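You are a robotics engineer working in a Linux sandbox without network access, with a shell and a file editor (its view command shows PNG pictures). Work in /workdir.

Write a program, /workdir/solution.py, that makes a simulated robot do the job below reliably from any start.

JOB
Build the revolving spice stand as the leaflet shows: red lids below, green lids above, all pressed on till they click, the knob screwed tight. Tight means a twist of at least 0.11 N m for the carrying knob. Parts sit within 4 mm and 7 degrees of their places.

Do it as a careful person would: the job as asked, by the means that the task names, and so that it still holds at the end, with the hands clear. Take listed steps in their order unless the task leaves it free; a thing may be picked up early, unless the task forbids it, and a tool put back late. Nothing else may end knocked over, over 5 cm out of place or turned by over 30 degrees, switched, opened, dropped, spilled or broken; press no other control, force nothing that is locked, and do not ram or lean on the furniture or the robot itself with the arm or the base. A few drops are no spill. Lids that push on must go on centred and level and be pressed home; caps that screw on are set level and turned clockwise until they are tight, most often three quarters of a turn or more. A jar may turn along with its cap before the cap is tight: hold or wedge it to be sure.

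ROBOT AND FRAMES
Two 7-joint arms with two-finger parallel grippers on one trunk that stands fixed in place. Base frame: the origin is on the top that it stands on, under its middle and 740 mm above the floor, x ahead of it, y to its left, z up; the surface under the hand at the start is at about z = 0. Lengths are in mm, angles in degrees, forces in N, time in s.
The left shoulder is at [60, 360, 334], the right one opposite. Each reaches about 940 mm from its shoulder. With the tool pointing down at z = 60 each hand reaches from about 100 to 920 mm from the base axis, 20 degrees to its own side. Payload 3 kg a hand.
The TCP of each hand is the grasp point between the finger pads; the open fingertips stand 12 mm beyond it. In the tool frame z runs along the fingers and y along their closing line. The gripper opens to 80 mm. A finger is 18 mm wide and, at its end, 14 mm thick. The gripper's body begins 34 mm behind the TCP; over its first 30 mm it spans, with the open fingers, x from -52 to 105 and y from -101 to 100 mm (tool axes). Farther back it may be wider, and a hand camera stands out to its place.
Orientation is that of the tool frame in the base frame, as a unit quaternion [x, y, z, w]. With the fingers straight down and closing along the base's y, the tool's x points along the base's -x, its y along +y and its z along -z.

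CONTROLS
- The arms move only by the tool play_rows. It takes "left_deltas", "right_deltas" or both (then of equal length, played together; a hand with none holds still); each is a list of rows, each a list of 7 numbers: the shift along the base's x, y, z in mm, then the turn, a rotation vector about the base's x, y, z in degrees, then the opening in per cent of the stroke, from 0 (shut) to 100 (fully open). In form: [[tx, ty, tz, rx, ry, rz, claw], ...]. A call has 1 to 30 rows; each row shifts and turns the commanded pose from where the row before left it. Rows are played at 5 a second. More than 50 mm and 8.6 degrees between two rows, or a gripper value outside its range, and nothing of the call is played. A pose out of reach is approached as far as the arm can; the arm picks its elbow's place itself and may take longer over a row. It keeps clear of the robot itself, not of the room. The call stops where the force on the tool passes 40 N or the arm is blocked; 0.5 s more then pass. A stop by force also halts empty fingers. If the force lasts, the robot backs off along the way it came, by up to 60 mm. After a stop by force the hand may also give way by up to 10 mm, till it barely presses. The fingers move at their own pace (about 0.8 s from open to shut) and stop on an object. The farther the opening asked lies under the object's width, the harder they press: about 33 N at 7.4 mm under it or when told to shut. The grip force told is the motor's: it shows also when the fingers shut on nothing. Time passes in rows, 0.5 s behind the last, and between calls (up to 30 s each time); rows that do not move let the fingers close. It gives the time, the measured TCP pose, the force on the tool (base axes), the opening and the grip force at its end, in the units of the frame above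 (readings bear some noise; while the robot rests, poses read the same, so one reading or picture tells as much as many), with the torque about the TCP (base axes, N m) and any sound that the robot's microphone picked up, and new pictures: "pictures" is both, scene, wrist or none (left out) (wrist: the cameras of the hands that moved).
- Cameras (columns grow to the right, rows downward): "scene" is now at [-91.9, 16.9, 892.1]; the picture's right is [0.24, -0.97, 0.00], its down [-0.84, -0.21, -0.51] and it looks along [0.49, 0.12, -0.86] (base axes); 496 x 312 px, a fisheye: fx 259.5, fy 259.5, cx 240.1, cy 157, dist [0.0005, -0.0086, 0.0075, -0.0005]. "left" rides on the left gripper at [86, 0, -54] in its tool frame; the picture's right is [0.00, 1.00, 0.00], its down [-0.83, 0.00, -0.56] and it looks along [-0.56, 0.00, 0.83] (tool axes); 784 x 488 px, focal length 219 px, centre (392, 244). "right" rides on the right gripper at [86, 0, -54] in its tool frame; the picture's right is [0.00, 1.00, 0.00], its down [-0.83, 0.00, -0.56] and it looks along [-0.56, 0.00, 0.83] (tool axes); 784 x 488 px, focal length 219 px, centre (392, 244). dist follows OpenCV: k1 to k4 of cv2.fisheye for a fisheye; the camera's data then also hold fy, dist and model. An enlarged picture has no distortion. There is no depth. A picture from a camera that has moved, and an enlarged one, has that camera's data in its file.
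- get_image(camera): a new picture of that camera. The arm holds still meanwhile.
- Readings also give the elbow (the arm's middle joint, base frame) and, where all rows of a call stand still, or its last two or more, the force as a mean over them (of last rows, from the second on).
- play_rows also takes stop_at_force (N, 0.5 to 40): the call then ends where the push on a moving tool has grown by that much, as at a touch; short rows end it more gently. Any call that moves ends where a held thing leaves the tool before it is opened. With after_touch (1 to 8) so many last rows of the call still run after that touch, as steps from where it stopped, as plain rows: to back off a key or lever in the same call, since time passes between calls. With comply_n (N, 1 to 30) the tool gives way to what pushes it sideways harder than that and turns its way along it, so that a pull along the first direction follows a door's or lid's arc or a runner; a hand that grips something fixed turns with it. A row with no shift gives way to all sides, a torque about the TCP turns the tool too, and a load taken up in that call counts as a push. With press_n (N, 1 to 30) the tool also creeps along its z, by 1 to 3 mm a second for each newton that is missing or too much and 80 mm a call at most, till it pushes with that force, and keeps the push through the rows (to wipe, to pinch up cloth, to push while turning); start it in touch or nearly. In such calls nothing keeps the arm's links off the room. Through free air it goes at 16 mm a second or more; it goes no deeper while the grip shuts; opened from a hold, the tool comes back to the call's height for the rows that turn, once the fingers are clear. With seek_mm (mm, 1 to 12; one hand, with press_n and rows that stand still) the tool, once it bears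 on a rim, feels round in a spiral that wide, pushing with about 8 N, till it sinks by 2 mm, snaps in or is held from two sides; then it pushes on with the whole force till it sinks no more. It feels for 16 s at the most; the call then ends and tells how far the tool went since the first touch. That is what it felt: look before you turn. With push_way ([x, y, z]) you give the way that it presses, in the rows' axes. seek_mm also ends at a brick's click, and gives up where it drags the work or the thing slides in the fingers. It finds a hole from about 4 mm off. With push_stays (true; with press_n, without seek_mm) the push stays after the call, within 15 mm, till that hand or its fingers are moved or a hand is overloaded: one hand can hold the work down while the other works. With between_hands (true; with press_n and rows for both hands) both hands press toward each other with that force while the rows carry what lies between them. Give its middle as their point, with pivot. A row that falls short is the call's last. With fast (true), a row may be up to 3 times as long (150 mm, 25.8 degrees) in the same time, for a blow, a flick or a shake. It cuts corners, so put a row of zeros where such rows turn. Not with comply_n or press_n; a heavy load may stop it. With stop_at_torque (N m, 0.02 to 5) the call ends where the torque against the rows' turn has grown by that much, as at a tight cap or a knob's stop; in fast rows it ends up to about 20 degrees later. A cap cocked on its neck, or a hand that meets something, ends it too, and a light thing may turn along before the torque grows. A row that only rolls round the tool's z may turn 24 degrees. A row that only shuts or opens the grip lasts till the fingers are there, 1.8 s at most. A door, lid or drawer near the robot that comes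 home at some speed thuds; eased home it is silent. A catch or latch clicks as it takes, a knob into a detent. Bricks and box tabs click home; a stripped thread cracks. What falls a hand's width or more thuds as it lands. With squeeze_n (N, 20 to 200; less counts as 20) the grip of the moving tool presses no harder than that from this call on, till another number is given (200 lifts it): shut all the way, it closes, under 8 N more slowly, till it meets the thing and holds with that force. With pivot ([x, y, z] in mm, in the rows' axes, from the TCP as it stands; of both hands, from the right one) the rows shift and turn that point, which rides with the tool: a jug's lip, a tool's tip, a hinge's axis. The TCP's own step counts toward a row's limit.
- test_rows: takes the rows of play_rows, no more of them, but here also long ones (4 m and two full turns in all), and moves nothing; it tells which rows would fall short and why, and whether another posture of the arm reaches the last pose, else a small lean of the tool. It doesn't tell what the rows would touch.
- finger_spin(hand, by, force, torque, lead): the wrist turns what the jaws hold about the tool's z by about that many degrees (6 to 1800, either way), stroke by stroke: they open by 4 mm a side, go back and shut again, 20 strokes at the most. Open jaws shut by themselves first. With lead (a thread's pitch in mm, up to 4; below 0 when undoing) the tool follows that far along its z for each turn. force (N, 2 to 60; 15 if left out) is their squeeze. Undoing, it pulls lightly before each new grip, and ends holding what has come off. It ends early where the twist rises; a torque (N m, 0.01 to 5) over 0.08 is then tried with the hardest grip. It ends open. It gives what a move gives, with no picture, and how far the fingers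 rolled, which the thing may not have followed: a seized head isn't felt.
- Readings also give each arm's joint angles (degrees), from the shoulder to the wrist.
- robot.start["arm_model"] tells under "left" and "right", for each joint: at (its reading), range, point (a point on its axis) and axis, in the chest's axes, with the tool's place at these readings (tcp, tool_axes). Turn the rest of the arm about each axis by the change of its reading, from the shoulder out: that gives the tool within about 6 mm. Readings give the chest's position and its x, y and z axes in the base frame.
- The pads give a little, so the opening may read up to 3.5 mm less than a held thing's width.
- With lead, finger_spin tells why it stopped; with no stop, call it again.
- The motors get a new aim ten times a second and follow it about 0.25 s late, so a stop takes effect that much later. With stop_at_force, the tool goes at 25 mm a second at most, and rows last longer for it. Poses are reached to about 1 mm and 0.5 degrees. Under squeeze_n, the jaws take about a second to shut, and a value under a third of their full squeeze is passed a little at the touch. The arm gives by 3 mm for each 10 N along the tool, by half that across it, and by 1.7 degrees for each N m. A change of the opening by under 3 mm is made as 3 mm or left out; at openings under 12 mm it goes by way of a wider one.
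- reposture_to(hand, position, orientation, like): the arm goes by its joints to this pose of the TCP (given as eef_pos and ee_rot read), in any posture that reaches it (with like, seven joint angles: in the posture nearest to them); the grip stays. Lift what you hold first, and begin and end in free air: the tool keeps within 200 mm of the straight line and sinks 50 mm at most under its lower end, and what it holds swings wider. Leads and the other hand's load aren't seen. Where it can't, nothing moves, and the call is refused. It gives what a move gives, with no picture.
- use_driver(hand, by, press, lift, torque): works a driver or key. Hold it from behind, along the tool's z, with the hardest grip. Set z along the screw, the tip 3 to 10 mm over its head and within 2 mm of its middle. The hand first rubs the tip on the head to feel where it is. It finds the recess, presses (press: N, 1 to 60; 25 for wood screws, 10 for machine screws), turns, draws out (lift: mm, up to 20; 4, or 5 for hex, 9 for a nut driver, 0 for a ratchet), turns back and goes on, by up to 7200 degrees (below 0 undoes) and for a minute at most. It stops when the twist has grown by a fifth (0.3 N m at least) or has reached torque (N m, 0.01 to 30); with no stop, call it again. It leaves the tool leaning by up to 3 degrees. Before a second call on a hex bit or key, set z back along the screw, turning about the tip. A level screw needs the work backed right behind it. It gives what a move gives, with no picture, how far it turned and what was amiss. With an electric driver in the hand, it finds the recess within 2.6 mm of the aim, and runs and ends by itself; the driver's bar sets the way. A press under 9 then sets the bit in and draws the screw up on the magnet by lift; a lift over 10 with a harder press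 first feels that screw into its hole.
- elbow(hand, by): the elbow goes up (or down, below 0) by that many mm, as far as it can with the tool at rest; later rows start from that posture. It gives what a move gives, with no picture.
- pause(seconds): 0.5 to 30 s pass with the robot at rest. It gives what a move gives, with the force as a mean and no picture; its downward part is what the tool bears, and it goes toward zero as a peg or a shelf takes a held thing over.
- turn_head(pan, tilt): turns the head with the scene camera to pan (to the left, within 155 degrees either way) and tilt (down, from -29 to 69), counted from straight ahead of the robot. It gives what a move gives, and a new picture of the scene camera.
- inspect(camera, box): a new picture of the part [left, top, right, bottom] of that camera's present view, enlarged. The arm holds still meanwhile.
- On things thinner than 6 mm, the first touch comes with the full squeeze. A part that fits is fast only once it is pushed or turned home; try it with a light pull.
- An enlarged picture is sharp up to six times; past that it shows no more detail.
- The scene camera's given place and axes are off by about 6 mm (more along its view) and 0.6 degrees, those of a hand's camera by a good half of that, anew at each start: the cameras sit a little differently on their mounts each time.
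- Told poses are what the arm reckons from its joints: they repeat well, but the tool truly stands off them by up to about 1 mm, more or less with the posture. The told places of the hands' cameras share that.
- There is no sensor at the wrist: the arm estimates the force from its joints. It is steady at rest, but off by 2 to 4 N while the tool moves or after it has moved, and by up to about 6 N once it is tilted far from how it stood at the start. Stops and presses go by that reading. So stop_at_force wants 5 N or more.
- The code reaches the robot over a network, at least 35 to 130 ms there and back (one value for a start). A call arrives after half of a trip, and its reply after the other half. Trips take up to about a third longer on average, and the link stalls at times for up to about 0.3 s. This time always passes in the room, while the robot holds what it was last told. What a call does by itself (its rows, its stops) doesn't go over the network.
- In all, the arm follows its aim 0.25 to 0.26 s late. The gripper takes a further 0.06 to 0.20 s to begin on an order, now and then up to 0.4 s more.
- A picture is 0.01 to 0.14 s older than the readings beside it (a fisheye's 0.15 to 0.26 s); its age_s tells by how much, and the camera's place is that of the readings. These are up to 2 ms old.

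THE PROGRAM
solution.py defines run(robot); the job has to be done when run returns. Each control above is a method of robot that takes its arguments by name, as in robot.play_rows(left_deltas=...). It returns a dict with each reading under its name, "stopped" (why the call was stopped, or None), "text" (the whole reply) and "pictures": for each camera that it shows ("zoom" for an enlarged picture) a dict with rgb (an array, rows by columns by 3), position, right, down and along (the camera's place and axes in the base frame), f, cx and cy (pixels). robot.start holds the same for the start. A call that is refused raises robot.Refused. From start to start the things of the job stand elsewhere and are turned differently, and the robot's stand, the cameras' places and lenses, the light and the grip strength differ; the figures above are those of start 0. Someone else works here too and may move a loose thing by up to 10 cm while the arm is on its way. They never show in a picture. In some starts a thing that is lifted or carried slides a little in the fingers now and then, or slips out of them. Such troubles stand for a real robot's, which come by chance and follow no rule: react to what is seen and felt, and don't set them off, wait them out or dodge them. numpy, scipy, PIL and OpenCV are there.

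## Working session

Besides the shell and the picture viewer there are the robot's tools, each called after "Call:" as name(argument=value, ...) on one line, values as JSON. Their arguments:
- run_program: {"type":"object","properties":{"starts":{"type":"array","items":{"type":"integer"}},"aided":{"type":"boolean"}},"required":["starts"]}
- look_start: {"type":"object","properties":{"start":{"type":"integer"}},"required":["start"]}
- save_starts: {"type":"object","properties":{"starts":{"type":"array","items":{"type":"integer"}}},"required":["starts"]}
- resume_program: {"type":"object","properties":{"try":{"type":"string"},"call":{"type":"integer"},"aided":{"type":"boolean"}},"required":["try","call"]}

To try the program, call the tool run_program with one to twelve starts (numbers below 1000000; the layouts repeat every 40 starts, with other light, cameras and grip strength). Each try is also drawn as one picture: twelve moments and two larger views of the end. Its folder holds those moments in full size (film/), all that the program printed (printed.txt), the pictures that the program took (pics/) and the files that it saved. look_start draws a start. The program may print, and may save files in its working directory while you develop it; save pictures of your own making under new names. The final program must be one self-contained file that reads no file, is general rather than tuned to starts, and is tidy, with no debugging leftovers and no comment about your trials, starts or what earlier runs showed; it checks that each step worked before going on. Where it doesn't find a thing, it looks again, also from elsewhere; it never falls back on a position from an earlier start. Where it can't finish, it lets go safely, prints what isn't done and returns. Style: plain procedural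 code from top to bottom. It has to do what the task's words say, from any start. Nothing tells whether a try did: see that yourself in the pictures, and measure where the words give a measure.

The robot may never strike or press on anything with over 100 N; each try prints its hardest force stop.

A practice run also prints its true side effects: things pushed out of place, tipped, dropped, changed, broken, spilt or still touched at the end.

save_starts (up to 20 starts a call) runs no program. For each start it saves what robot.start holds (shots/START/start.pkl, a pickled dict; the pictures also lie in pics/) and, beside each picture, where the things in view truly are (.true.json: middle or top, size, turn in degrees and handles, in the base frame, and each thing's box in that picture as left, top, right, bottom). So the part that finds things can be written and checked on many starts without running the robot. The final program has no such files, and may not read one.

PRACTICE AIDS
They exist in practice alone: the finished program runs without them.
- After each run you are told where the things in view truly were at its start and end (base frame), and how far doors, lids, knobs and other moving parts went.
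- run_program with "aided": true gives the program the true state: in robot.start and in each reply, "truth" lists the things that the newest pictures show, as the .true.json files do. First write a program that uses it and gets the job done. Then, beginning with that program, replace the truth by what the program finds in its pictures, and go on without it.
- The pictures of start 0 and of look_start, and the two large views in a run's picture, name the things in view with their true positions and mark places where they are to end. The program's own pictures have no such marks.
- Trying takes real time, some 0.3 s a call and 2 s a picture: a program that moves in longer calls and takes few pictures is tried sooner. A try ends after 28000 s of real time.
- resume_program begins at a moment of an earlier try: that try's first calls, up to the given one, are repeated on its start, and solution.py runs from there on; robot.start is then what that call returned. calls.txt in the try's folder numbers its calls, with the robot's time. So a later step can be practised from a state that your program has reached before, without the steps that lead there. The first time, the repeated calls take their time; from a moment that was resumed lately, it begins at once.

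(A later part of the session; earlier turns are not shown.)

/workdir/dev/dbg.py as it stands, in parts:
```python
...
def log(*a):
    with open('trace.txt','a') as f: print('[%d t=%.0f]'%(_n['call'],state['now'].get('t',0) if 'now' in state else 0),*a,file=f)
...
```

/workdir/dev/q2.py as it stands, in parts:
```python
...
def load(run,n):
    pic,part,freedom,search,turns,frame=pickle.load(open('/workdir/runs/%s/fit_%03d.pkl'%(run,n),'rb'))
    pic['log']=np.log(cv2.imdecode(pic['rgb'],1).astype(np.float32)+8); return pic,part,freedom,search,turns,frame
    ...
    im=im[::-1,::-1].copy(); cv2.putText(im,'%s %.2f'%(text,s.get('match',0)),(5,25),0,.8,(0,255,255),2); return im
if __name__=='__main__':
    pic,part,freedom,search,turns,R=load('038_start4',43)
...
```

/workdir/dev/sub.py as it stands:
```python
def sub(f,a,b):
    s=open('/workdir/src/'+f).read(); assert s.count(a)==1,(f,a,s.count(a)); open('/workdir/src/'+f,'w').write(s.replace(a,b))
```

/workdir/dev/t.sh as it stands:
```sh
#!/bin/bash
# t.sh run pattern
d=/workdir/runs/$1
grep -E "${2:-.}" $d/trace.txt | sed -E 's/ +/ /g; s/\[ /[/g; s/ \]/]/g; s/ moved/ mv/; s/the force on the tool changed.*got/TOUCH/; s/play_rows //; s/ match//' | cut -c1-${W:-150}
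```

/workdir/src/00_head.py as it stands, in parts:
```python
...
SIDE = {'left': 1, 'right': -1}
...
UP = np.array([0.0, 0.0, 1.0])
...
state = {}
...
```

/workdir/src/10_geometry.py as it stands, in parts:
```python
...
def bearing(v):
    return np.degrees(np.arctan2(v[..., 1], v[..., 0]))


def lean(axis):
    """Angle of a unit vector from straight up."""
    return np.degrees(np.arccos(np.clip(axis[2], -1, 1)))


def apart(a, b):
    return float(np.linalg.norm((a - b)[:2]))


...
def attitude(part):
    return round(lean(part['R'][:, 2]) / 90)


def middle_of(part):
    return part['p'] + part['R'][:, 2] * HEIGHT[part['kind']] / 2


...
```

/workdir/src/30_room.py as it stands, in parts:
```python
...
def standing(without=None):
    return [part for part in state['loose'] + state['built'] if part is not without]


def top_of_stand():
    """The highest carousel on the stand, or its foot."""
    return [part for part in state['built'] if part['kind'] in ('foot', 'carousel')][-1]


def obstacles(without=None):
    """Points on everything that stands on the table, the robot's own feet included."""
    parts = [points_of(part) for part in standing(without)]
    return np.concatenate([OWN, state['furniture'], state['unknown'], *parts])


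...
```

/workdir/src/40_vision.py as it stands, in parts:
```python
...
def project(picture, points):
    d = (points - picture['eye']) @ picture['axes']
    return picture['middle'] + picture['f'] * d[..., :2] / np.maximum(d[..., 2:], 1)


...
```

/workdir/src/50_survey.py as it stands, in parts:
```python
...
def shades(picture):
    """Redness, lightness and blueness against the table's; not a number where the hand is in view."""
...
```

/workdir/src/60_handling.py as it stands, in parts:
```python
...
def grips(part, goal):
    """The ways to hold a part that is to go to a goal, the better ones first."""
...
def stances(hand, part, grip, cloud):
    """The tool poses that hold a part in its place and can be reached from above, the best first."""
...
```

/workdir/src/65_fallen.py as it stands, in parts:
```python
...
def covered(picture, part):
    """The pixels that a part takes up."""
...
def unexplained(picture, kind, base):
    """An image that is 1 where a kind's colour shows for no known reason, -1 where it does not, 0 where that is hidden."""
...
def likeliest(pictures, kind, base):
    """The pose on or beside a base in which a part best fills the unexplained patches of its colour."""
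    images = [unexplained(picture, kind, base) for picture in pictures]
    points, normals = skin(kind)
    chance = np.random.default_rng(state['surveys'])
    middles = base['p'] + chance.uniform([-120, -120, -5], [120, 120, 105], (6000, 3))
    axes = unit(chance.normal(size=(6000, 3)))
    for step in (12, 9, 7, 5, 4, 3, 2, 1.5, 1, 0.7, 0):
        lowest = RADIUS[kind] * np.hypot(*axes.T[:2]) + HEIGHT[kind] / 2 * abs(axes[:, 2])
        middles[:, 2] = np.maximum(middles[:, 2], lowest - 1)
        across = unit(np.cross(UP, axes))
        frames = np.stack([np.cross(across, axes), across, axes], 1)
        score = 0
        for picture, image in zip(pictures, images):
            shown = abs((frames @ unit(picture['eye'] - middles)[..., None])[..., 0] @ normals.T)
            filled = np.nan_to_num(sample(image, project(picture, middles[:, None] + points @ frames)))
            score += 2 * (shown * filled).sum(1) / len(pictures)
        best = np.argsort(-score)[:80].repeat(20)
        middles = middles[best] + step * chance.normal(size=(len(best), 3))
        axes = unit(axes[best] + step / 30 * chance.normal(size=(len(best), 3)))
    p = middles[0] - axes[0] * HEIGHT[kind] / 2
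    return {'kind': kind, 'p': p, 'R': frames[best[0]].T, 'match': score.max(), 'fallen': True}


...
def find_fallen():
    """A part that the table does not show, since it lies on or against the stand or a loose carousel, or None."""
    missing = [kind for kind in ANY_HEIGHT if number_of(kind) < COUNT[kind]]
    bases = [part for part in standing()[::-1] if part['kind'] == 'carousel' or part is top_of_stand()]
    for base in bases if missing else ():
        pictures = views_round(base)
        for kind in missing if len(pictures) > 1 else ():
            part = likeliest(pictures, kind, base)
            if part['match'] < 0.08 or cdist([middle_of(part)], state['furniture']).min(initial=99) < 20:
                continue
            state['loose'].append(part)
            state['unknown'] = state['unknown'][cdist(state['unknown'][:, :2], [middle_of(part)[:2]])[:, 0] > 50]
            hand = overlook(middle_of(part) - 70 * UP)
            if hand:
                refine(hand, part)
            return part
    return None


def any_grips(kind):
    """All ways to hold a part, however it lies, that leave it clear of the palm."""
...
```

Call:
run_program(starts=[42,45,53,55,57,58], aided=true)

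```text
start 42: the program ran to its end; ended at 5383 s after 5120 calls; force stops 0; side effects: none; picture: runs/040_start42/film.png
truly, at the start (base frame, mm): spice stand foot middle [359.0, 66.0, 81.0], turned -9.0 degrees; jar carousel middle [483.0, 268.0, 15.0], turned -89.0 degrees; spice jar middle [222.0, 469.0, 34.0], turned -95.0 degrees; spice jar middle [348.0, 210.0, 34.0], turned 175.0 degrees; spice jar middle [306.0, 346.0, 34.0], turned 166.0 degrees; spice jar middle [497.0, 461.0, 34.0], turned -19.0 degrees; jar carousel middle [659.0, -108.0, 15.0], turned -109.0 degrees; spice jar middle [493.0, -170.0, 34.0], turned -64.0 degrees; spice jar middle [333.0, -414.0, 34.0], turned 71.0 degrees; spice jar middle [516.0, -342.0, 34.0], turned 128.0 degrees; spice jar middle [450.0, -436.0, 34.0], turned 79.0 degrees; spacer tube middle [553.0, 401.0, 35.0], turned -120.0 degrees; jar lid middle [544.0, 42.0, 9.0], turned -7.0 degrees; jar lid middle [100.0, 37.0, 9.0], turned 68.0 degrees; jar lid middle [126.0, 199.0, 9.0], turned -4.0 degrees; jar lid middle [292.0, -188.0, 9.0], turned -68.0 degrees
truly, at the end (base frame, mm): spice stand foot middle [359.0, 66.0, 81.0], turned -9.0 degrees; jar carousel middle [359.0, 66.0, 135.0], turned -71.0 degrees; spice jar middle [222.0, 469.0, 34.0], turned -95.0 degrees; spice jar middle [348.0, 210.0, 34.0], turned 175.0 degrees; spice jar middle [310.0, 90.0, 58.0], turned -133.0 degrees; spice jar middle [333.0, 19.0, 58.0], turned -79.0 degrees; jar carousel middle [358.0, 67.0, 35.0], turned -72.0 degrees; spice jar middle [383.0, 115.0, 58.0], turned -45.0 degrees; spice jar middle [406.0, 43.0, 58.0], turned -62.0 degrees; spice jar middle [408.0, 43.0, 158.0], turned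 -74.0 degrees; spice jar middle [365.0, 124.0, 170.0], turned 143.0 degrees; spacer tube middle [359.0, 66.0, 85.0], turned -177.0 degrees; jar lid middle [333.0, 19.0, 91.0], turned -49.0 degrees; jar lid middle [406.0, 43.0, 91.0], turned 54.0 degrees; jar lid middle [447.0, -253.0, 9.0], turned 95.0 degrees; jar lid middle [215.0, 103.0, 9.0], turned -13.0 degrees
Looking again: the right hand lost its load on purpose: jar.
Looking again: the left hand lost its load on purpose: red lid.
Looking again: the left hand lost its load on purpose: red lid.
Looking again: the work does not get on.
Looking again: the work does not get on.
Looking again: the work does not get on.
Looking again: the right hand lost its load on purpose: jar.
Looking again: the fingers did not close on the jar.
Looking again: the fingers did not close on the jar.
Looking again: the fingers did not close on the jar.
Looking again: the fingers did not close on the jar.
Looking again: the fingers did not close on the jar.
Looking again: the fingers did not close on the jar.
Looking again: the fingers did not close on the jar.
Not done: jar, jar, jar, green lid, green lid, green lid, green lid, knob.

start 45: the program ran to its end; ended at 3194 s after 2656 calls; force stops 0; side effects: spice lid7 on the floor; picture: runs/040_start45/film.png
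truly, at the start (base frame, mm): spice stand foot middle [334.0, -131.0, 81.0], turned -77.0 degrees; jar carousel middle [423.0, 55.0, 15.0], turned -93.0 degrees; spice jar middle [288.0, -7.0, 34.0], turned -112.0 degrees; spice jar middle [264.0, 167.0, 34.0], turned 118.0 degrees; spice jar middle [429.0, 291.0, 34.0], turned -64.0 degrees; spice jar middle [226.0, 394.0, 34.0], turned 118.0 degrees; jar carousel middle [613.0, -219.0, 15.0], turned -96.0 degrees; spice jar middle [652.0, -382.0, 34.0], turned -122.0 degrees; spice jar middle [262.0, -298.0, 34.0], turned 56.0 degrees; spice jar middle [361.0, -387.0, 34.0], turned 96.0 degrees; spice jar middle [213.0, -381.0, 34.0], turned 26.0 degrees; spacer tube middle [205.0, -166.0, 35.0], turned 65.0 degrees; jar lid middle [473.0, -175.0, 9.0], turned -157.0 degrees; jar lid middle [460.0, -495.0, 9.0], turned 124.0 degrees; jar lid middle [165.0, 243.0, 9.0], turned 172.0 degrees; jar lid middle [348.0, -462.0, 9.0], turned 134.0 degrees
truly, at the end (base frame, mm): 
Looking again: the right hand lost its load on purpose: jar.
Looking again: the left hand lost its load on purpose: jar.
Looking again: the left hand lost its load on purpose: jar.
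Looking again: the jar does not go into its cup.
Looking again: the red lid has moved.
Planning anew: the right hand finds no way to the red lid.
Looking again: the right hand lost its load on purpose: jar.
Looking again: the right hand lost its load.
Looking again: the right hand lost its load.
Looking again: the left hand lost its load on purpose: green lid.
Looking again: the left hand lost its load on purpose: green lid.
Looking again: no green lid is to be seen.
Looking again: no green lid is to be seen.
Looking again: no green lid is to be seen.
Looking again: no green lid is to be seen.
Looking again: no green lid is to be seen.
Looking again: no green lid is to be seen.
Looking again: no green lid is to be seen.
Not done: green lid, knob.

start 53: the program ran to its end; ended at 1950 s after 1654 calls; force stops 0; side effects: none; picture: runs/040_start53/film.png
truly, at the start (base frame, mm): spice stand foot middle [443.0, -240.0, 81.0], turned 85.0 degrees; jar carousel middle [457.0, -13.0, 15.0], turned -86.0 degrees; spice jar middle [410.0, 128.0, 34.0], turned -9.0 degrees; spice jar middle [530.0, 122.0, 34.0], turned 14.0 degrees; spice jar middle [339.0, 202.0, 34.0], turned -131.0 degrees; spice jar middle [389.0, 277.0, 34.0], turned -109.0 degrees; jar carousel middle [504.0, -414.0, 15.0], turned -89.0 degrees; spice jar middle [441.0, -563.0, 34.0], turned 77.0 degrees; spice jar middle [321.0, -568.0, 34.0], turned 119.0 degrees; spice jar middle [695.0, -447.0, 34.0], turned -18.0 degrees; spice jar middle [304.0, -465.0, 34.0], turned 105.0 degrees; spacer tube middle [146.0, -138.0, 35.0], turned 148.0 degrees; jar lid middle [304.0, -330.0, 9.0], turned 48.0 degrees; jar lid middle [571.0, -271.0, 9.0], turned 70.0 degrees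; jar lid middle [153.0, 136.0, 9.0], turned -108.0 degrees; jar lid middle [202.0, -347.0, 9.0], turned 115.0 degrees
truly, at the end (base frame, mm): spice stand foot middle [443.0, -240.0, 81.0], turned 85.0 degrees; jar carousel middle [443.0, -240.0, 35.0], turned 20.0 degrees; spice jar middle [420.0, -287.0, 58.0], turned -20.0 degrees; spice jar middle [394.0, -216.0, 58.0], turned -131.0 degrees; spice jar middle [395.0, -218.0, 158.0], turned 80.0 degrees; jar carousel middle [444.0, -240.0, 135.0], turned -70.0 degrees; spice jar middle [467.0, -191.0, 58.0], turned 156.0 degrees; spice jar middle [492.0, -262.0, 158.0], turned 155.0 degrees; spice jar middle [421.0, -289.0, 158.0], turned -20.0 degrees; spice jar middle [465.0, -191.0, 158.0], turned -160.0 degrees; jar lid middle [467.0, -191.0, 91.0], turned 83.0 degrees; jar lid middle [394.0, -216.0, 91.0], turned -43.0 degrees; jar lid middle [163.0, -311.0, 9.0], turned 55.0 degrees; jar lid middle [492.0, -262.0, 191.0], turned 27.0 degrees; jar lid middle [395.0, -218.0, 191.0], turned -123.0 degrees; jar lid middle [465.0, -191.0, 191.0], turned -176.0 degrees
Looking again: the right hand lost its load on purpose: jar.
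Looking again: the jar is not where it was.
Looking again: the right hand lost its load.
Looking again: the left hand lost its load.
Looking again: the left hand lost its load on purpose: jar.
Looking again: the right hand lost its load on purpose: green lid.
Planning anew: the left hand finds no way to the green lid.
Planning anew: the right hand finds no way to the green lid.
Looking again: no green lid is in reach.
Looking again: no green lid is in reach.
Looking again: no green lid is in reach.
Looking again: no green lid is in reach.
Looking again: no green lid is in reach.
Looking again: no green lid is in reach.
Looking again: no green lid is in reach.
Looking again: no green lid is in reach.
Not done: green lid, knob.

start 55: the program ran to its end; ended at 3482 s after 2748 calls; force stops 0; side effects: spice jar3 on the floor; picture: runs/040_start55/film.png
truly, at the start (base frame, mm): spice stand foot middle [377.0, -126.0, 81.0], turned -75.0 degrees; jar carousel middle [486.0, 84.0, 15.0], turned -91.0 degrees; spice jar middle [294.0, 128.0, 34.0], turned 172.0 degrees; spice jar middle [371.0, 221.0, 34.0], turned 90.0 degrees; spice jar middle [369.0, 436.0, 34.0], turned 123.0 degrees; spice jar middle [523.0, 217.0, 34.0], turned 171.0 degrees; jar carousel middle [545.0, -360.0, 15.0], turned 97.0 degrees; spice jar middle [221.0, -260.0, 34.0], turned -14.0 degrees; spice jar middle [400.0, -432.0, 34.0], turned 159.0 degrees; spice jar middle [214.0, -342.0, 34.0], turned 11.0 degrees; spice jar middle [546.0, -532.0, 34.0], turned 92.0 degrees; spacer tube middle [202.0, -18.0, 35.0], turned 124.0 degrees; jar lid middle [127.0, 113.0, 9.0], turned 125.0 degrees; jar lid middle [547.0, -74.0, 9.0], turned 130.0 degrees; jar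 lid middle [236.0, 290.0, 9.0], turned 53.0 degrees; jar lid middle [191.0, -147.0, 9.0], turned -176.0 degrees
truly, at the end (base frame, mm): spice stand foot middle [377.0, -126.0, 81.0], turned -75.0 degrees; jar carousel middle [377.0, -126.0, 35.0], turned 169.0 degrees; spice jar middle [422.0, -96.0, 58.0], turned -141.0 degrees; spice jar middle [332.0, -156.0, 58.0], turned 48.0 degrees; spice jar middle [369.0, 436.0, 34.0], turned 123.0 degrees; jar carousel middle [545.0, -360.0, 15.0], turned 97.0 degrees; spice jar middle [348.0, -82.0, 58.0], turned 18.0 degrees; spice jar middle [400.0, -432.0, 34.0], turned 159.0 degrees; spice jar middle [214.0, -342.0, 34.0], turned 11.0 degrees; spice jar middle [407.0, -171.0, 58.0], turned -160.0 degrees; spacer tube middle [393.0, -112.0, 85.0], turned 144.0 degrees; jar lid middle [423.0, -96.0, 91.0], turned -157.0 degrees; jar lid middle [332.0, -156.0, 91.0], turned 176.0 degrees; jar lid middle [407.0, -171.0, 91.0], turned -88.0 degrees; jar lid middle [348.0, -82.0, 91.0], turned 4.0 degrees; jar lid middle [531.0, -601.0, 9.0], turned 145.0 degrees
Looking again: the left hand lost its load on purpose: jar.
Looking again: the left hand lost its load on purpose: red lid.
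Looking again: the fingers did not close on the jar.
Looking again: the right hand lost its load on purpose: red lid.
Planning anew: the right hand finds no way to the red lid.
Planning anew: the left hand finds no way to the red lid.
Planning anew: the right hand finds no way to the red lid.
Planning anew: the left hand finds no way to the red lid.
Planning anew: the right hand finds no way to the red lid.
Looking again: the left hand lost its load on purpose: spacer.
Looking again: no spacer is to be seen.
Looking again: no spacer is to be seen.
Looking again: no spacer is to be seen.
Looking again: no spacer is to be seen.
Looking again: no spacer is to be seen.
Looking again: no spacer is to be seen.
Looking again: no spacer is to be seen.
Not done: spacer, carousel, jar, jar, jar, jar, green lid, green lid, green lid, green lid, knob.

start 57: the program ran to its end; ended at 2555 s after 1919 calls; force stops 0; side effects: none; picture: runs/040_start57/film.png
truly, at the start (base frame, mm): spice stand foot middle [402.0, -14.0, 81.0], turned -96.0 degrees; jar carousel middle [485.0, 160.0, 15.0], turned -90.0 degrees; spice jar middle [266.0, 25.0, 34.0], turned 80.0 degrees; spice jar middle [396.0, 301.0, 34.0], turned 8.0 degrees; spice jar middle [496.0, 307.0, 34.0], turned 4.0 degrees; spice jar middle [229.0, 305.0, 34.0], turned 132.0 degrees; jar carousel middle [624.0, -204.0, 15.0], turned -171.0 degrees; spice jar middle [427.0, -419.0, 34.0], turned -58.0 degrees; spice jar middle [230.0, -265.0, 34.0], turned -19.0 degrees; spice jar middle [277.0, -458.0, 34.0], turned -24.0 degrees; spice jar middle [398.0, -513.0, 34.0], turned -62.0 degrees; spacer tube middle [473.0, -206.0, 35.0], turned -17.0 degrees; jar lid middle [173.0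, -17.0, 9.0], turned -138.0 degrees; jar lid middle [530.0, -37.0, 9.0], turned -35.0 degrees; jar lid middle [328.0, 473.0, 9.0], turned -128.0 degrees; jar lid middle [578.0, -404.0, 9.0], turned 40.0 degrees
truly, at the end (base frame, mm): spice stand foot middle [402.0, -15.0, 81.0], turned -96.0 degrees; jar carousel middle [403.0, -15.0, 135.0], turned -107.0 degrees; spice jar middle [379.0, 34.0, 58.0], turned 22.0 degrees; spice jar middle [354.0, -38.0, 58.0], turned -79.0 degrees; spice jar middle [450.0, 12.0, 158.0], turned 159.0 degrees; jar carousel middle [402.0, -14.0, 35.0], turned -109.0 degrees; spice jar middle [378.0, 34.0, 158.0], turned 87.0 degrees; spice jar middle [425.0, -63.0, 58.0], turned -166.0 degrees; spice jar middle [355.0, -39.0, 158.0], turned 15.0 degrees; spice jar middle [429.0, -61.0, 158.0], turned 40.0 degrees; jar lid middle [425.0, -63.0, 91.0], turned -30.0 degrees; jar lid middle [378.0, 34.0, 191.0], turned 129.0 degrees; jar lid middle [355.0, -39.0, 191.0], turned 41.0 degrees; jar lid middle [450.0, 12.0, 191.0], turned -1.0 degrees; jar lid middle [429.0, -61.0, 191.0], turned -118.0 degrees; carrying knob middle [402.0, -15.0, 189.0], turned 30.0 degrees
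Looking again: the jar is not where it was.
Looking again: the right hand lost its load on purpose: jar.
Looking again: the right hand lost its load on purpose: red lid.
Looking again: the left hand lost its load on purpose: red lid.
Looking again: the right hand lost its load on purpose: red lid.
Looking again: the left hand lost its load on purpose: spacer.
Looking again: the fingers met something at the jar.
Looking again: the right hand stopped short: None.
Looking again: the right hand lost its load on purpose: jar.
The stand is built and its knob is tight.

start 58: the program ran to its end; ended at 2639 s after 2193 calls; force stops 0; side effects: none; picture: runs/040_start58/film.png
truly, at the start (base frame, mm): spice stand foot middle [375.0, -123.0, 81.0], turned -83.0 degrees; jar carousel middle [488.0, 70.0, 15.0], turned -95.0 degrees; spice jar middle [354.0, 85.0, 34.0], turned -172.0 degrees; spice jar middle [166.0, 212.0, 34.0], turned 84.0 degrees; spice jar middle [491.0, 327.0, 34.0], turned 158.0 degrees; spice jar middle [349.0, 338.0, 34.0], turned -82.0 degrees; jar carousel middle [592.0, -306.0, 15.0], turned -3.0 degrees; spice jar middle [353.0, -417.0, 34.0], turned 143.0 degrees; spice jar middle [321.0, -613.0, 34.0], turned -171.0 degrees; spice jar middle [535.0, -522.0, 34.0], turned 132.0 degrees; spice jar middle [434.0, -466.0, 34.0], turned -170.0 degrees; spacer tube middle [462.0, -230.0, 35.0], turned -89.0 degrees; jar lid middle [233.0, -91.0, 9.0], turned -23.0 degrees; jar lid middle [523.0, -77.0, 9.0], turned -81.0 degrees; jar lid middle [433.0, 251.0, 9.0], turned -122.0 degrees; jar lid middle [424.0, -559.0, 9.0], turned -76.0 degrees
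truly, at the end (base frame, mm): spice stand foot middle [375.0, -123.0, 81.0], turned -83.0 degrees; jar carousel middle [376.0, -122.0, 35.0], turned 158.0 degrees; spice jar middle [397.0, -171.0, 58.0], turned -173.0 degrees; spice jar middle [166.0, 212.0, 34.0], turned 84.0 degrees; spice jar middle [373.0, -256.0, 22.0], turned 171.0 degrees; spice jar middle [355.0, -72.0, 58.0], turned -147.0 degrees; jar carousel middle [375.0, -123.0, 135.0], turned -22.0 degrees; spice jar middle [326.0, -143.0, 58.0], turned -118.0 degrees; spice jar middle [375.0, -64.0, 168.0], turned -62.0 degrees; spice jar middle [425.0, -100.0, 157.0], turned -143.0 degrees; jar lid middle [355.0, -72.0, 91.0], turned -26.0 degrees; jar lid middle [397.0, -171.0, 91.0], turned -159.0 degrees; jar lid middle [471.0, -640.0, 9.0], turned -10.0 degrees; jar lid middle [246.0, 185.0, 9.0], turned 106.0 degrees; jar lid middle [278.0, -430.0, 9.0], turned 158.0 degrees; jar lid middle [139.0, 9.0, 9.0], turned 86.0 degrees
Looking again: the left hand lost its load on purpose: jar.
Looking again: the right hand lost its load on purpose: jar.
Looking again: the left hand lost its load on purpose: red lid.
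Looking again: the right hand lost its load on purpose: red lid.
Looking again: the left hand lost its load on purpose: red lid.
Looking again: the jar is not where it was.
Looking again: the right hand lost its load on purpose: jar.
Looking again: the fingers did not close on the jar.
Looking again: the fingers did not close on the jar.
Looking again: the fingers did not close on the jar.
Looking again: the fingers did not close on the jar.
Looking again: the fingers did not close on the jar.
Looking again: the fingers did not close on the jar.
Not done: jar, jar, jar, green lid, green lid, green lid, green lid, knob.
```

```bash
cd /workdir && for s in 42 45 53; do echo "== $s"; W=170 dev/t.sh 040_start$s 'FAILED|SEARCH|REFINED|RESCUE' | awk '{k=$3 $4 $5; c[k]++; if (c[k]<7) print}' | head -42; done
```

```text
== 42
[204 t=238] FAILED the right hand lost its load on purpose: jar
[463 t=537] FAILED the left hand lost its load on purpose: red lid
[653 t=761] FAILED the left hand lost its load on purpose: red lid
[1765 t=1859] FAILED the work does not get on
[2879 t=2972] FAILED the work does not get on
[3994 t=4073] FAILED the work does not get on
[4223 t=4345] FAILED the right hand lost its load on purpose: jar
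[4342 t=4476] SEARCH jar on carousel [360. 67. 120.] 4 -> 0.68 at [563. 146. 185.] tilt 122 err [155. 103. 27.] true tilt 0
[4345 t=4480] REFINED 0.68 at [563. 146. 185.] tilt 122 err [155. 103. 27.] true tilt 0
[4352 t=4496] REFINED 0.68 at [563. 146. 185.] tilt 122 err [155. 103. 27.] true tilt 0
[4357 t=4501] FAILED the fingers did not close on the jar
[4475 t=4630] SEARCH jar on carousel [360. 67. 120.] 4 -> 0.68 at [564. 140. 190.] tilt 54 err [156. 97. 32.] true tilt 0
[4478 t=4634] REFINED 0.68 at [564. 140. 190.] tilt 54 err [156. 97. 32.] true tilt 0
[4481 t=4641] REFINED 0.68 at [564. 140. 190.] tilt 54 err [156. 97. 32.] true tilt 0
[4486 t=4646] FAILED the fingers did not close on the jar
[4591 t=4753] SEARCH jar on carousel [360. 67. 120.] 4 -> 0.73 at [561. 250. 237.] tilt 70 err [196. 126. 67.] true tilt 0
[4595 t=4759] REFINED 0.73 at [561. 250. 237.] tilt 70 err [196. 126. 67.] true tilt 0
[4602 t=4773] REFINED 0.73 at [561. 250. 237.] tilt 70 err [196. 126. 67.] true tilt 0
[4607 t=4778] FAILED the fingers did not close on the jar
[4721 t=4909] SEARCH jar on carousel [360. 66. 120.] 4 -> 0.68 at [567. 160. 181.] tilt 124 err [159. 117. 23.] true tilt 0
[4724 t=4913] REFINED 0.68 at [567. 160. 181.] tilt 124 err [159. 117. 23.] true tilt 0
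[4731 t=4928] REFINED 0.68 at [567. 160. 181.] tilt 124 err [159. 117. 23.] true tilt 0
[4736 t=4933] FAILED the fingers did not close on the jar
[4856 t=5071] SEARCH jar on carousel [360. 67. 120.] 4 -> 0.74 at [567. 131. 172.] tilt 75 err [159. 88. 14.] true tilt 0
[4859 t=5075] REFINED 0.74 at [567. 131. 172.] tilt 75 err [159. 88. 14.] true tilt 0
[4866 t=5089] REFINED 0.74 at [567. 131. 172.] tilt 75 err [159. 88. 14.] true tilt 0
[4871 t=5094] FAILED the fingers did not close on the jar
[4980 t=5212] SEARCH jar on carousel [360. 67. 120.] 4 -> 0.65 at [563. 167. 188.] tilt 60 err [155. 124. 30.] true tilt 0
[4983 t=5217] REFINED 0.65 at [563. 167. 188.] tilt 60 err [155. 124. 30.] true tilt 0
[4990 t=5233] REFINED 0.65 at [563. 167. 188.] tilt 60 err [155. 124. 30.] true tilt 0
[4995 t=5238] FAILED the fingers did not close on the jar
[5107 t=5362] REFINED 0.69 at [566. 132. 185.] tilt 126 err [158. 89. 27.] true tilt 0
[5110 t=5370] REFINED 0.69 at [566. 132. 185.] tilt 126 err [158. 89. 27.] true tilt 0
== 45
[218 t=272] FAILED the right hand lost its load on purpose: jar
[372 t=456] FAILED the left hand lost its load on purpose: jar
[530 t=657] FAILED the left hand lost its load on purpose: jar
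[687 t=862] FAILED the jar does not go into its cup
[838 t=1051] SEARCH jar on carousel [335. -131. 20.] 4 -> 0.26 at [292. -165. 46.] tilt 56 err [-10. -5. -9.] true tilt 72
[842 t=1055] REFINED 0.26 at [292. -165. 46.] tilt 56 err [-10. -5. -9.] true tilt 72
[849 t=1070] REFINED 0.26 at [292. -165. 46.] tilt 56 err [-10. -5. -9.] true tilt 72
[865 t=1093] RESCUE jar True cpu 3
[1026 t=1296] FAILED the red lid has mv
[1201 t=1476] FAILED the right hand finds no way to the red lid
[1340 t=1668] FAILED the right hand lost its load on purpose: jar
[1463 t=1838] FAILED the right hand lost its load
[1573 t=1989] FAILED the right hand lost its load
[1814 t=2336] FAILED the left hand lost its load on purpose: green lid
[2014 t=2597] FAILED the left hand lost its load on purpose: green lid
[2091 t=2674] SEARCH green lid on carousel [334. -133. 120.] 4 -> 0.00 at [302. -89. 181.] tilt 82 err [3. 1. 90.] true tilt 0
[2106 t=2687] SEARCH green lid on carousel [334. -133. 20.] 4 -> 0.00 at [325. -101. 102.] tilt 137 err [26. -11. 11.] true tilt 0
[2106 t=2687] FAILED no green lid is to be seen
[2188 t=2763] SEARCH green lid on carousel [334. -133. 120.] 4 -> 0.00 at [300. -90. 185.] tilt 92 err [1. 0. 94.] true tilt 0
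[2203 t=2776] SEARCH green lid on carousel [334. -133. 20.] 4 -> 0.00 at [349. -117. 65.] tilt 123 err [-26. -21. -26.] true tilt 0
[2203 t=2776] FAILED no green lid is to be seen
[2280 t=2849] SEARCH green lid on carousel [334. -133. 120.] 4 -> 0.00 at [299. -89. 187.] tilt 95 err [-0. 1. 96.] true tilt 0
[2295 t=2862] SEARCH green lid on carousel [334. -133. 20.] 4 -> 0.00 at [309. -145. 138.] tilt 101 err [16. 20. 47.] true tilt 0
[2295 t=2862] FAILED no green lid is to be seen
[2384 t=2942] FAILED no green lid is to be seen
[2474 t=3024] FAILED no green lid is to be seen
[2565 t=3109] FAILED no green lid is to be seen
== 53
[197 t=234] FAILED the right hand lost its load on purpose: jar
[334 t=403] FAILED the jar is not where it was
[490 t=600] FAILED the right hand lost its load
[865 t=1027] FAILED the left hand lost its load
[1030 t=1253] FAILED the left hand lost its load on purpose: jar
[1176 t=1424] FAILED the right hand lost its load on purpose: green lid
[1273 t=1526] FAILED the left hand finds no way to the green lid
[1351 t=1526] FAILED the right hand finds no way to the green lid
[1370 t=1591] FAILED no green lid is in reach
[1409 t=1638] FAILED no green lid is in reach
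[1450 t=1687] FAILED no green lid is in reach
[1491 t=1737] FAILED no green lid is in reach
[1531 t=1785] FAILED no green lid is in reach
[1571 t=1834] FAILED no green lid is in reach
```

```bash
cd /workdir && W=190 dev/t.sh 040_start42 'FAILED|PICK|survey|TRUTH|BUILT' | awk -F'[[ ]' '$2>640 && $2<830'; echo ...; W=190 dev/t.sh 040_start42 'FAILED|PICK|survey|TRUTH|BUILT' | awk -F'[[ ]' '$2>3950 && $2<4100'; echo; W=200 dev/t.sh 040_start53 '.' | awk -F'[[ ]' '$2>1215 && $2<1352' | grep -v ' fit ' | awk 'NR<6 || NR%25==0'
```

```text
[651 t=759] TRUTH unmatched jar lid [347. -34. 9.] tilt 0 d 73 hands [393. 28. 170.] [472. -360. 783.]
[653 t=761] FAILED the left hand lost its load on purpose: red lid
[734 t=839] survey 10 walls [819. -624. 838.] axis [358.3 66.28] n 21 kno 371 -154L 0.42
[734 t=839] PICK knob right [371.96 -154.4 11.62] tilt -65 cpu 62
[752 t=867] PICK jar left [219.87 -68.53 0.21] tilt 0 cpu 64
[772 t=893] TRUTH unmatched spice jar [317. -166. 34.] tilt 0 d 137 hands [318. -165. 45.] [472. -360. 784.]
[773 t=894] PICK jar left [318. -165. 0.] tilt 0 cpu 66
[789 t=909] TRUTH unmatched spice jar [221. -93. 34.] tilt 0 d 140 hands [222. -93. 44.] [472. -360. 784.]
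[790 t=910] PICK jar left [222. -93. 0.] tilt 0 cpu 68
[806 t=926] TRUTH unmatched spice jar [317. -165. 34.] tilt 0 d 136 hands [318. -164. 46.] [472. -360. 784.]
[807 t=927] PICK jar left [318. -165. 0.] tilt 0 cpu 70
[824 t=944] PICK jar left [222. -93. 0.] tilt 0 cpu 72
...
[3959 t=4039] PICK jar left [318. -165. 0.] tilt 0 cpu 481
[3976 t=4056] PICK jar left [222. -93. 0.] tilt 0 cpu 483
[3994 t=4073] FAILED the work does not get on
[4077 t=4159] survey 10 walls [819. -624. 838.] axis [358.3 66.28] n 21 kno 447 -98L 0.62
[4077 t=4159] PICK red lid left [347. -34.67 0.05] tilt 46 cpu 493
[4094 t=4185] TRUTH unmatched jar lid [221. -69. 21.] tilt 17 d 1 hands [222. -68. 28.] [473. -359. 784.]
[4096 t=4187] TRUTH unmatched jar lid [220. -68. 9.] tilt 0 d 139 hands [222. -69. 22.] [473. -359. 784.]
[4097 t=4189] PICK red lid left [222. -69. 0.] tilt 0 cpu 494

[1221 t=1470] survey 8 walls [822. -801. 505.] axis [442.74 -239.13] n 21 gre 164 -311I 0.84; kno 201 -199L 0.59
[1229 t=1483] PICK green lid right [176.08 -594.2 -0.28] tilt 15 cpu 117
[1239 t=1502] right {'stop_at_force': 9} p [176.7, -593.6, 14.8] F [-0.2, -0.8, 1.4] T [0.09, -0.09, 0.1] open 61.9 | 
[1251 t=1516] right {'stop_at_force': 6} p [395.5, -215.4, 197.4] F [-0.8, -0.6, 3.1] T [0.1, 0.0, -0.22] open 44.8 | stopped in row 5 (right hand): TOUCH
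[1251 t=1516] LOWER green lid by 30 (6,) rel [-48.9 23.55 181.41] True lag 0.0
[1273 t=1526] test_rows left {} p None F None T None open None | left hand would fall short: row 16 (row 16: the arm would meet the robot's body; short by 22.0 mm and 1.0 degrees; no clear posture rea
[1295 t=1526] test_rows right {} p None F None T None open None | right hand would fall short: row 29 (row 29: the arm would meet the robot's body; short by 56.0 mm and 0.0 degrees; no clear posture r
[1320 t=1526] test_rows right {} p None F None T None open None | right hand would fall short: row 27 (row 27: the arm would meet the robot's body; short by 56.0 mm and 0.0 degrees; no clear posture r
[1345 t=1526] test_rows right {} p None F None T None open None | right hand would fall short: row 25 (row 25: the arm would meet the robot's body; short by 56.0 mm and 0.0 degrees; no clear posture r
```

```bash
cd /workdir/dev && cat > q8.py <<'E'
from q2 import *
run,n,kind=sys.argv[1:4]
k=pickle.load(open('/workdir/runs/%s/failed_%s.pkl'%(run,n),'rb'))[0]
state.clear(); state.update(k)
print([(h,t,s.round()) for h,t,s in state['no way']])
for part in [p for p in state['loose'] if p['kind']==kind]:
    print(part['p'],attitude(part)); cloud=obstacles(part)
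    for grip in grips(part,part):
        for hand in SIDE:
            s=stances(hand,part,grip,cloud)
            if s: print(hand,grip['tilt'],[(round(x['merit'],1),int(bearing(x['R'][:,2])),int(bearing(-x['R'][:,0]))) for x in s[:5]])
    part['fallen']=True; c=0
    for grip in any_grips(kind):
        for hand in SIDE:
            s=stances(hand,part,grip,cloud)
            if s and c<12: c+=1; print(' any',hand,grip['tilt'],grip['play'],[(round(x['merit'],1),int(bearing(x['R'][:,2]))) for x in s[:5]])
E
python3 q8.py 040_start53 1370 'green lid'; W=400 ./t.sh 040_start53 'test_rows' | sed -n '1p;3p'
```

```text
[('left', 54, array([ 164., -312.,    9.])), ('right', 54, array([ 164., -312.,    9.]))]
[ 164.45 -311.9    18.31] 2
left 54 [(np.float64(9.5), -135, 44)]
right 54 [(np.float64(6.6), -135, 44), (np.float64(6.4), -120, 59), (np.float64(6.4), 164, -15), (np.float64(4.4), -105, 74)]
[681 t=832] test_rows left {} p None F None T None open None | left hand would fall short: row 29 (row 29: the arm would meet the robot's body; short by 9.0 mm and 0.0 degrees; no clear posture reaches the last pose from here; it does with the tool turned by [-13.0, 5.0, 6.0] degrees about the base axes)
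[683 t=832] test_rows left {} p None F None T None open None | left hand would fall short: row 29 (row 29: the arm would meet the robot's body; short by 9.0 mm and 0.0 degrees; no clear posture reaches the last pose from here; it does with the tool turned by [-13.0, 5.0, 6.0] degrees about the base axes)
```

```bash
cd /workdir && for s in 55 57 58; do echo "== $s"; W=150 dev/t.sh 040_start$s 'FAILED|SEARCH|RESCUE' | awk '{k=$3 $4 $5 $6; c[k]++; if (c[k]<5) print}' | head -24; done
```

```text
== 55
[202 t=250] FAILED the left hand lost its load on purpose: jar
[360 t=460] SEARCH jar on carousel [378. -124. 20.] 4 -> 0.04 at [251. 32. 21.] tilt 89 err [-43. -96. -13.] true tilt 0
[374 t=472] SEARCH jar on carousel [546. -358. -0.] 4 -> 0.01 at [411. -192. 79.] tilt 63 err [34. -67. 44.] true tilt 0
[481 t=620] FAILED the left hand lost its load on purpose: red lid
[620 t=780] SEARCH jar on carousel [377. -126. 20.] 4 -> -0.00 at [423. -98. 50.] tilt 179 err [-0. -1. -8.] true tilt 0
[635 t=796] SEARCH jar on carousel [546. -359. 0.] 4 -> 0.48 at [633. -553. 76.] tilt 97 err [88. -193. 61.] true tilt 0
[647 t=808] FAILED the fingers did not close on the jar
[855 t=1085] FAILED the right hand lost its load on purpose: red lid
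[1009 t=1286] SEARCH red lid on carousel [378. -126. 20.] 4 -> 0.41 at [376. -148. 70.] tilt 97 err [-0. -1. -1.] true tilt 78
[1012 t=1291] RESCUE red lid False cpu 1
[1034 t=1326] RESCUE jar True cpu 3
[1182 t=1501] SEARCH red lid on carousel [378. -126. 20.] 4 -> 0.99 at [390. -186. 39.] tilt 159 err [1. -0. -3.] true tilt 27
[1191 t=1519] FAILED the right hand finds no way to the red lid
[1193 t=1525] FAILED the left hand finds no way to the red lid
[1193 t=1525] FAILED the right hand finds no way to the red lid
[1193 t=1525] FAILED the left hand finds no way to the red lid
[1193 t=1525] FAILED the right hand finds no way to the red lid
[1193 t=1525] RESCUE red lid False cpu 4
[1211 t=1552] RESCUE jar True cpu 4
[1370 t=1754] SEARCH red lid on carousel [377. -126. 20.] 4 -> 0.98 at [390. -184. 39.] tilt 156 err [1. 2. -3.] true tilt 27
[1389 t=1778] RESCUE red lid True cpu 2
[1870 t=2407] RESCUE jar False cpu 1
[1870 t=2407] FAILED no spacer is to be seen
[2022 t=2598] RESCUE jar False cpu 1
== 57
[247 t=302] FAILED the jar is not where it was
[370 t=447] FAILED the right hand lost its load on purpose: jar
[514 t=604] SEARCH jar on carousel [401. -15. 20.] 4 -> 0.54 at [427. -58. 52.] tilt 66 err [0. -2. -3.] true tilt 71
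[539 t=638] RESCUE jar True cpu 3
[682 t=816] FAILED the right hand lost its load on purpose: red lid
[856 t=1036] FAILED the left hand lost its load on purpose: red lid
[1034 t=1284] FAILED the right hand lost its load on purpose: red lid
[1249 t=1568] FAILED the left hand lost its load on purpose: spacer
[1464 t=1825] FAILED the fingers met something at the jar
[1465 t=1825] FAILED the right hand stopped short: None
== 58
[205 t=247] FAILED the left hand lost its load on purpose: jar
[380 t=464] FAILED the right hand lost its load on purpose: jar
[542 t=661] SEARCH jar on carousel [374. -123. 20.] 4 -> 0.21 at [362. -84. 45.] tilt 37 err [-2. 1. -12.] true tilt 66
[565 t=693] RESCUE jar True cpu 2
[730 t=891] FAILED the left hand lost its load on purpose: red lid
[880 t=1073] FAILED the right hand lost its load on purpose: red lid
[1058 t=1300] FAILED the left hand lost its load on purpose: red lid
[1365 t=1700] FAILED the jar is not where it was
[1454 t=1809] FAILED the right hand lost its load on purpose: jar
[1566 t=1926] SEARCH jar on carousel [376. -122. 120.] 4 -> 0.80 at [576. -25. 167.] tilt 78 err [151. 75. 10.] true tilt 2
[1579 t=1943] FAILED the fingers did not close on the jar
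[1683 t=2049] SEARCH jar on carousel [376. -123. 120.] 4 -> 0.77 at [575. -77. 171.] tilt 121 err [150. 23. 14.] true tilt 2
[1696 t=2066] FAILED the fingers did not close on the jar
[1809 t=2197] SEARCH jar on carousel [374. -123. 120.] 4 -> 0.79 at [575. -24. 166.] tilt 69 err [150. 76. 9.] true tilt 2
[1825 t=2220] FAILED the fingers did not close on the jar
[1947 t=2352] FAILED the fingers did not close on the jar
```

```bash
cd /workdir && W=260 dev/t.sh 040_start57 '.' | awk -F'[[ ]' '$2>1440 && $2<1470' | cut -c1-250; W=200 dev/t.sh 040_start57 'survey|TRUTH' | awk -F'[[ ]' '$2>1240 && $2<1600'; cat dev/row.py
```

```text
[1442 t=1796] fit 411 jar 0.88 p [362.04 -453.29 0.43] mv [0.07 0.31 -0.13] turn [0. 0. -0.11]
[1443 t=1798] right {'stop_at_force': 9} p [362.1, -453.5, 46.1] F [-1.1, -0.1, 0.9] T [0.0, -0.58, -0.06] open 59.8 | 
[1444 t=1798] fit 412 jar 0.86 p [361.83 -453.61 -0.27] mv [-0.14 -0.01 -0.82] turn [0. 0. 0.32]
[1451 t=1809] fit 413 carousel 0.81 p [401.67 -13.03 119.97] mv [0.13 1. -0.03] turn [-0.02 0. 0.03]
[1452 t=1809] fit 414 jar 0.74 p [424.93 -61.6 209.09] mv [-1.09 -0.06 0.09] turn [0.02 -0.11 0.06]
[1452 t=1809] fit 415 jar 0.73 p [424.93 -61.59 209.09] mv [-1.09 -0.06 0.09] turn [0.02 -0.11 0.06]
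[1452 t=1809] fit 416 jar 0.73 p [424.93 -61.6 209.09] mv [-1.09 -0.06 0.09] turn [0.02 -0.11 0.05]
[1454 t=1815] right {'stop_at_force': 6} p [425.3, -61.9, 169.2] F [-0.5, 0.0, 3.2] T [0.37, -0.36, -0.08] open 44.0 | 
[1454 t=1815] LOWER jar by 86 (6,) rel [23.75 -48.04 123.19] False lag 1.0
[1457 t=1817] fit 417 jar 0.63 p [426. -60.38 124.88] mv [0.89 1.3 0.68] turn [0.1 -0. -0.12]
[1457 t=1817] BUILT jar 1 0
[1457 t=1817] SAVED s1457
[1457 t=1817] PICK jar right [228.37 305.36 0.28] tilt 15 cpu 131
[1460 t=1821] REFUSED reposture_to it found no way there; nothing mv
[1461 t=1821] fit 418 jar 0.86 p [227.47 306.23 0.08] mv [-0.9 0.87 -0.2] turn [0. 0. 0.06]
[1463 t=1822] fit 419 jar 0.87 p [227.68 306.15 0.12] mv [0.21 -0.09 0.04] turn [-0. 0. -0.03]
[1464 t=1825] right {'stop_at_force': 9} p [227.6, 306.1, 58.7] F [-0.1, 0.2, 2.1] T [0.13, -0.4, 0.02] open 59.8 | right hand out of reach, approached as far as the arm can: row 4 (row 4: the arm would meet the robot's body; short by 11.0 mm and 0.0
[1464 t=1825] FAILED the fingers met something at the jar
[1464 t=1825] SAVED failed_1464
[1465 t=1825] FAILED the right hand stopped short: None
[1465 t=1825] SAVED failed_1465
[1468 t=1828] REFUSED reposture_to it found no way there; nothing mv
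[1247 t=1566] TRUTH unmatched spacer tube [368. -86. 59.] tilt 174 d 53 hands [428. -3. 264.] [472. -360. 783.]
[1248 t=1568] TRUTH unmatched spacer tube [339. -140. 11.] tilt 90 d 116 hands [428. -3. 264.] [472. -360. 783.]
[1343 t=1672] survey 10 walls [822. -720. 757.] axis [401.95 -12.93] n 21 kno 127 65L 0.68; jar 579 -165L 0.87; spa 356 -109L 0.80
[1360 t=1696] TRUTH unmatched spacer tube [338. -139. 21.] tilt 90 d 1 hands [472. 360. 784.] [326. -158. 28.]
[1367 t=1707] TRUTH unmatched spacer tube [199. -45. 35.] tilt 180 d 1 hands [472. 360. 784.] [200. -39. 58.]
[1537 t=1910] survey 10 walls [822. -720. 721.] axis [401.67 -13.03] n 21 kno 126 66L 0.60; jar 579 -163L 0.92
[1598 t=1963] TRUTH unmatched spice jar [331. 62. 61.] tilt 22 d 54 hands [472. 360. 783.] [360. 48. 269.]
[1599 t=1965] TRUTH unmatched spice jar [274. 100. 22.] tilt 90 d 112 hands [472. 360. 783.] [360. 48. 269.]
import sys
from PIL import Image
H=int(sys.argv[1]); ims=[]
for a in sys.argv[2:]:
    if '_' in a: run=a; continue
    i=Image.open('/workdir/runs/%s/fit_%03d.jpg'%(run,int(a))); ims.append(i.resize((int(i.width*H/i.height),H)))
im=Image.new('RGB',(sum(i.width for i in ims),H)); x=0
for i in ims: im.paste(i,(x,0)); x+=i.width
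im.save('/workdir/tmp/a.png')
```

```bash
cd /workdir/dev && python3 - <<'E'
from sub import sub
sub('65_fallen.py',"""    middles = base['p'] + chance.uniform([-120, -120, -5], [120, 120, 105], (6000, 3))
""","""    middles = base['p'] + chance.uniform([-120, -120, 0], [120, 120, 105], (6000, 3))
""")
sub('65_fallen.py',"""        middles[:, 2] = np.maximum(middles[:, 2], lowest - 1)
""","""        off = np.hypot(*(middles - base['p']).T[:2])
        middles[:, 2] = lowest + np.clip(middles[:, 2] - lowest, -1, np.where(off < 85, base['p'][2] + 80, 12))
""")
sub('65_fallen.py',"""            score += 2 * (shown * filled).sum(1) / len(pictures)
""","""            score += 2 * (shown * filled).sum(1) / len(pictures) - (off > 125)
""")
sub('65_fallen.py',"""    bases = [part for part in standing()[::-1] if part['kind'] == 'carousel' or part is top_of_stand()]
""","""    bases = [top_of_stand()] + [part for part in state['loose'] if part['kind'] == 'carousel']
""")
E
cat > q9.py <<'E'
from q2 import *
def loadstray(f):
    pics,base,kind,built,loose,truth,found=pickle.load(open(f,'rb'))
    for p in pics: p['log']=np.log(cv2.imdecode(p['rgb'],1).astype(np.float32)+8); p['shades']=shades(p)
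    state.clear(); state.update(built=built,loose=loose,surveys=1)
    return pics,base,kind,truth
def stray_truth(truth,kind,base):
    ts=[t for t in truth if kind.split()[-1] in t['name'] and not(kind=='jar' and ('lid' in t['name'] or 'carousel' in t['name']))]
    ts=[t for t in ts if apart(np.array(t['centre']),base['p'])<130 and min(np.linalg.norm(middle_of(m)-t['centre']) for m in standing() if m['kind'][-3:]==kind[-3:] or m['kind']=='foot')>8]
    return ts[0] if ts else None
def panel(pics,kind,base,s,W=200):
    rows=[]
    for p in pics:
        image=unexplained(p,kind,base); m=covered(p,s); e=m&~ndimage.binary_erosion(m)
        a=cv2.cvtColor(((image+1)*127).astype(np.uint8),cv2.COLOR_GRAY2BGR); a[e]=(255,0,255)
        b=np.exp(p['log'])-8; b=np.clip(b*130/b.mean(),0,255).astype(np.uint8)[...,::-1]
        u,v=project(p,base['p']+30*UP).astype(int)
        rows.append(np.vstack([cv2.resize(np.pad(im,((200,200),(200,200),(0,0)))[v+115:v+285,u+115:u+285][::-1,::-1],(W,W),interpolation=cv2.INTER_CUBIC) for im in (b,a)]))
    return np.hstack(rows)
if __name__=='__main__':
    exec(sys.argv[1]); ims=[]
    for f in sorted(sum([glob.glob('/workdir/runs/'+a) for a in sys.argv[2:]],[])):
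        pics,base,kind,truth=loadstray(f); kind=globals().get('KIND') or kind; t=stray_truth(truth,kind,base); s=likeliest(pics,kind,base)
        print(f[14:].replace('/stray',''),kind,'%.2f'%s['match'],(middle_of(s)-base['p']).round(),'tilt %d'%lean(s['R'][:,2]),'| err %s tilt %s'%((middle_of(s)-t['centre']).round(),t.get('tilt')) if t else '| absent')
        ims.append(panel(pics,kind,base,s))
    cv2.imwrite('/workdir/tmp/a.png',np.vstack(ims[:3]))
E
ls ../runs/040_*/stray* | awk -F/ '{a[$3]=a[$3]" "substr($4,7,4)} END{for(k in a) print k,a[k]}'; python3 q9.py '' '040_start42/stray_43*' '040_start45/stray_0*' '040_start55/stray_0*' '040_start55/stray_1[0-3]*' '040_start57/stray*' '040_start58/stray_0*' '040_start58/stray_15*'
```

```text
040_start42  4342 4475 4591 4721 4856 4980 5104
040_start45  0838 2091 2106 2188 2203 2280 2295 2369 2384 2459 2474 2550 2565 2638 2653
040_start55  0360 0374 0620 0635 0795 0809 1009 1182 1370 1527 1541 1867 2019 2153 2298 2446 2591 2742
040_start57  0514
040_start58  0542 1566 1683 1809 1935 2056 2176
040_start42_4342.pkl jar 0.08 [ 8. 60. 51.] tilt 0 | err [3. 3. 1.] tilt 0
040_start45_0838.pkl jar 0.27 [-43. -34.  26.] tilt 57 | err [-10.  -5.  -9.] tilt 72
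040_start55_0360.pkl jar -0.42 [-64.  17.  17.] tilt 12 | absent
040_start55_0374.pkl jar -0.40 [-112.  -55.   52.] tilt 32 | absent
040_start55_0620.pkl jar -0.00 [46. 28. 29.] tilt 179 | absent
040_start55_0635.pkl jar -0.38 [ 51. -68. 118.] tilt 52 | absent
040_start55_0795.pkl jar -0.00 [46. 31. 31.] tilt 177 | absent
040_start55_0809.pkl jar -0.41 [-113.  -54.   52.] tilt 32 | absent
040_start55_1009.pkl red lid 0.40 [ -3. -22.  50.] tilt 99 | err [-1. -1. -1.] tilt 78
040_start55_1182.pkl red lid 0.99 [ 12. -60.  19.] tilt 159 | err [ 1. -1. -3.] tilt 27
040_start55_1370.pkl red lid 0.98 [ 12. -59.  18.] tilt 156 | err [ 1.  1. -4.] tilt 27
040_start57_0514.pkl jar 0.54 [ 26. -43.  32.] tilt 66 | err [ 0. -2. -3.] tilt 71
040_start58_0542.pkl jar 0.21 [-12.  39.  25.] tilt 37 | err [ -1.   1. -12.] tilt 66
040_start58_1566.pkl jar 0.06 [ 1. 63. 50.] tilt 8 | err [2. 5. 2.] tilt 2
```

```bash
cd /workdir/dev && python3 q9.py '' '040_start42/stray_43*' '040_start58/stray_0*' '040_start55/stray_1867*'
```

```text
040_start42_4342.pkl jar 0.08 [ 8. 60. 51.] tilt 0 | err [3. 3. 1.] tilt 0
040_start55_1867.pkl jar 0.55 [-3. -7.  3.] tilt 92 | absent
040_start58_0542.pkl jar 0.21 [-12.  39.  25.] tilt 37 | err [ -1.   1. -12.] tilt 66
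```

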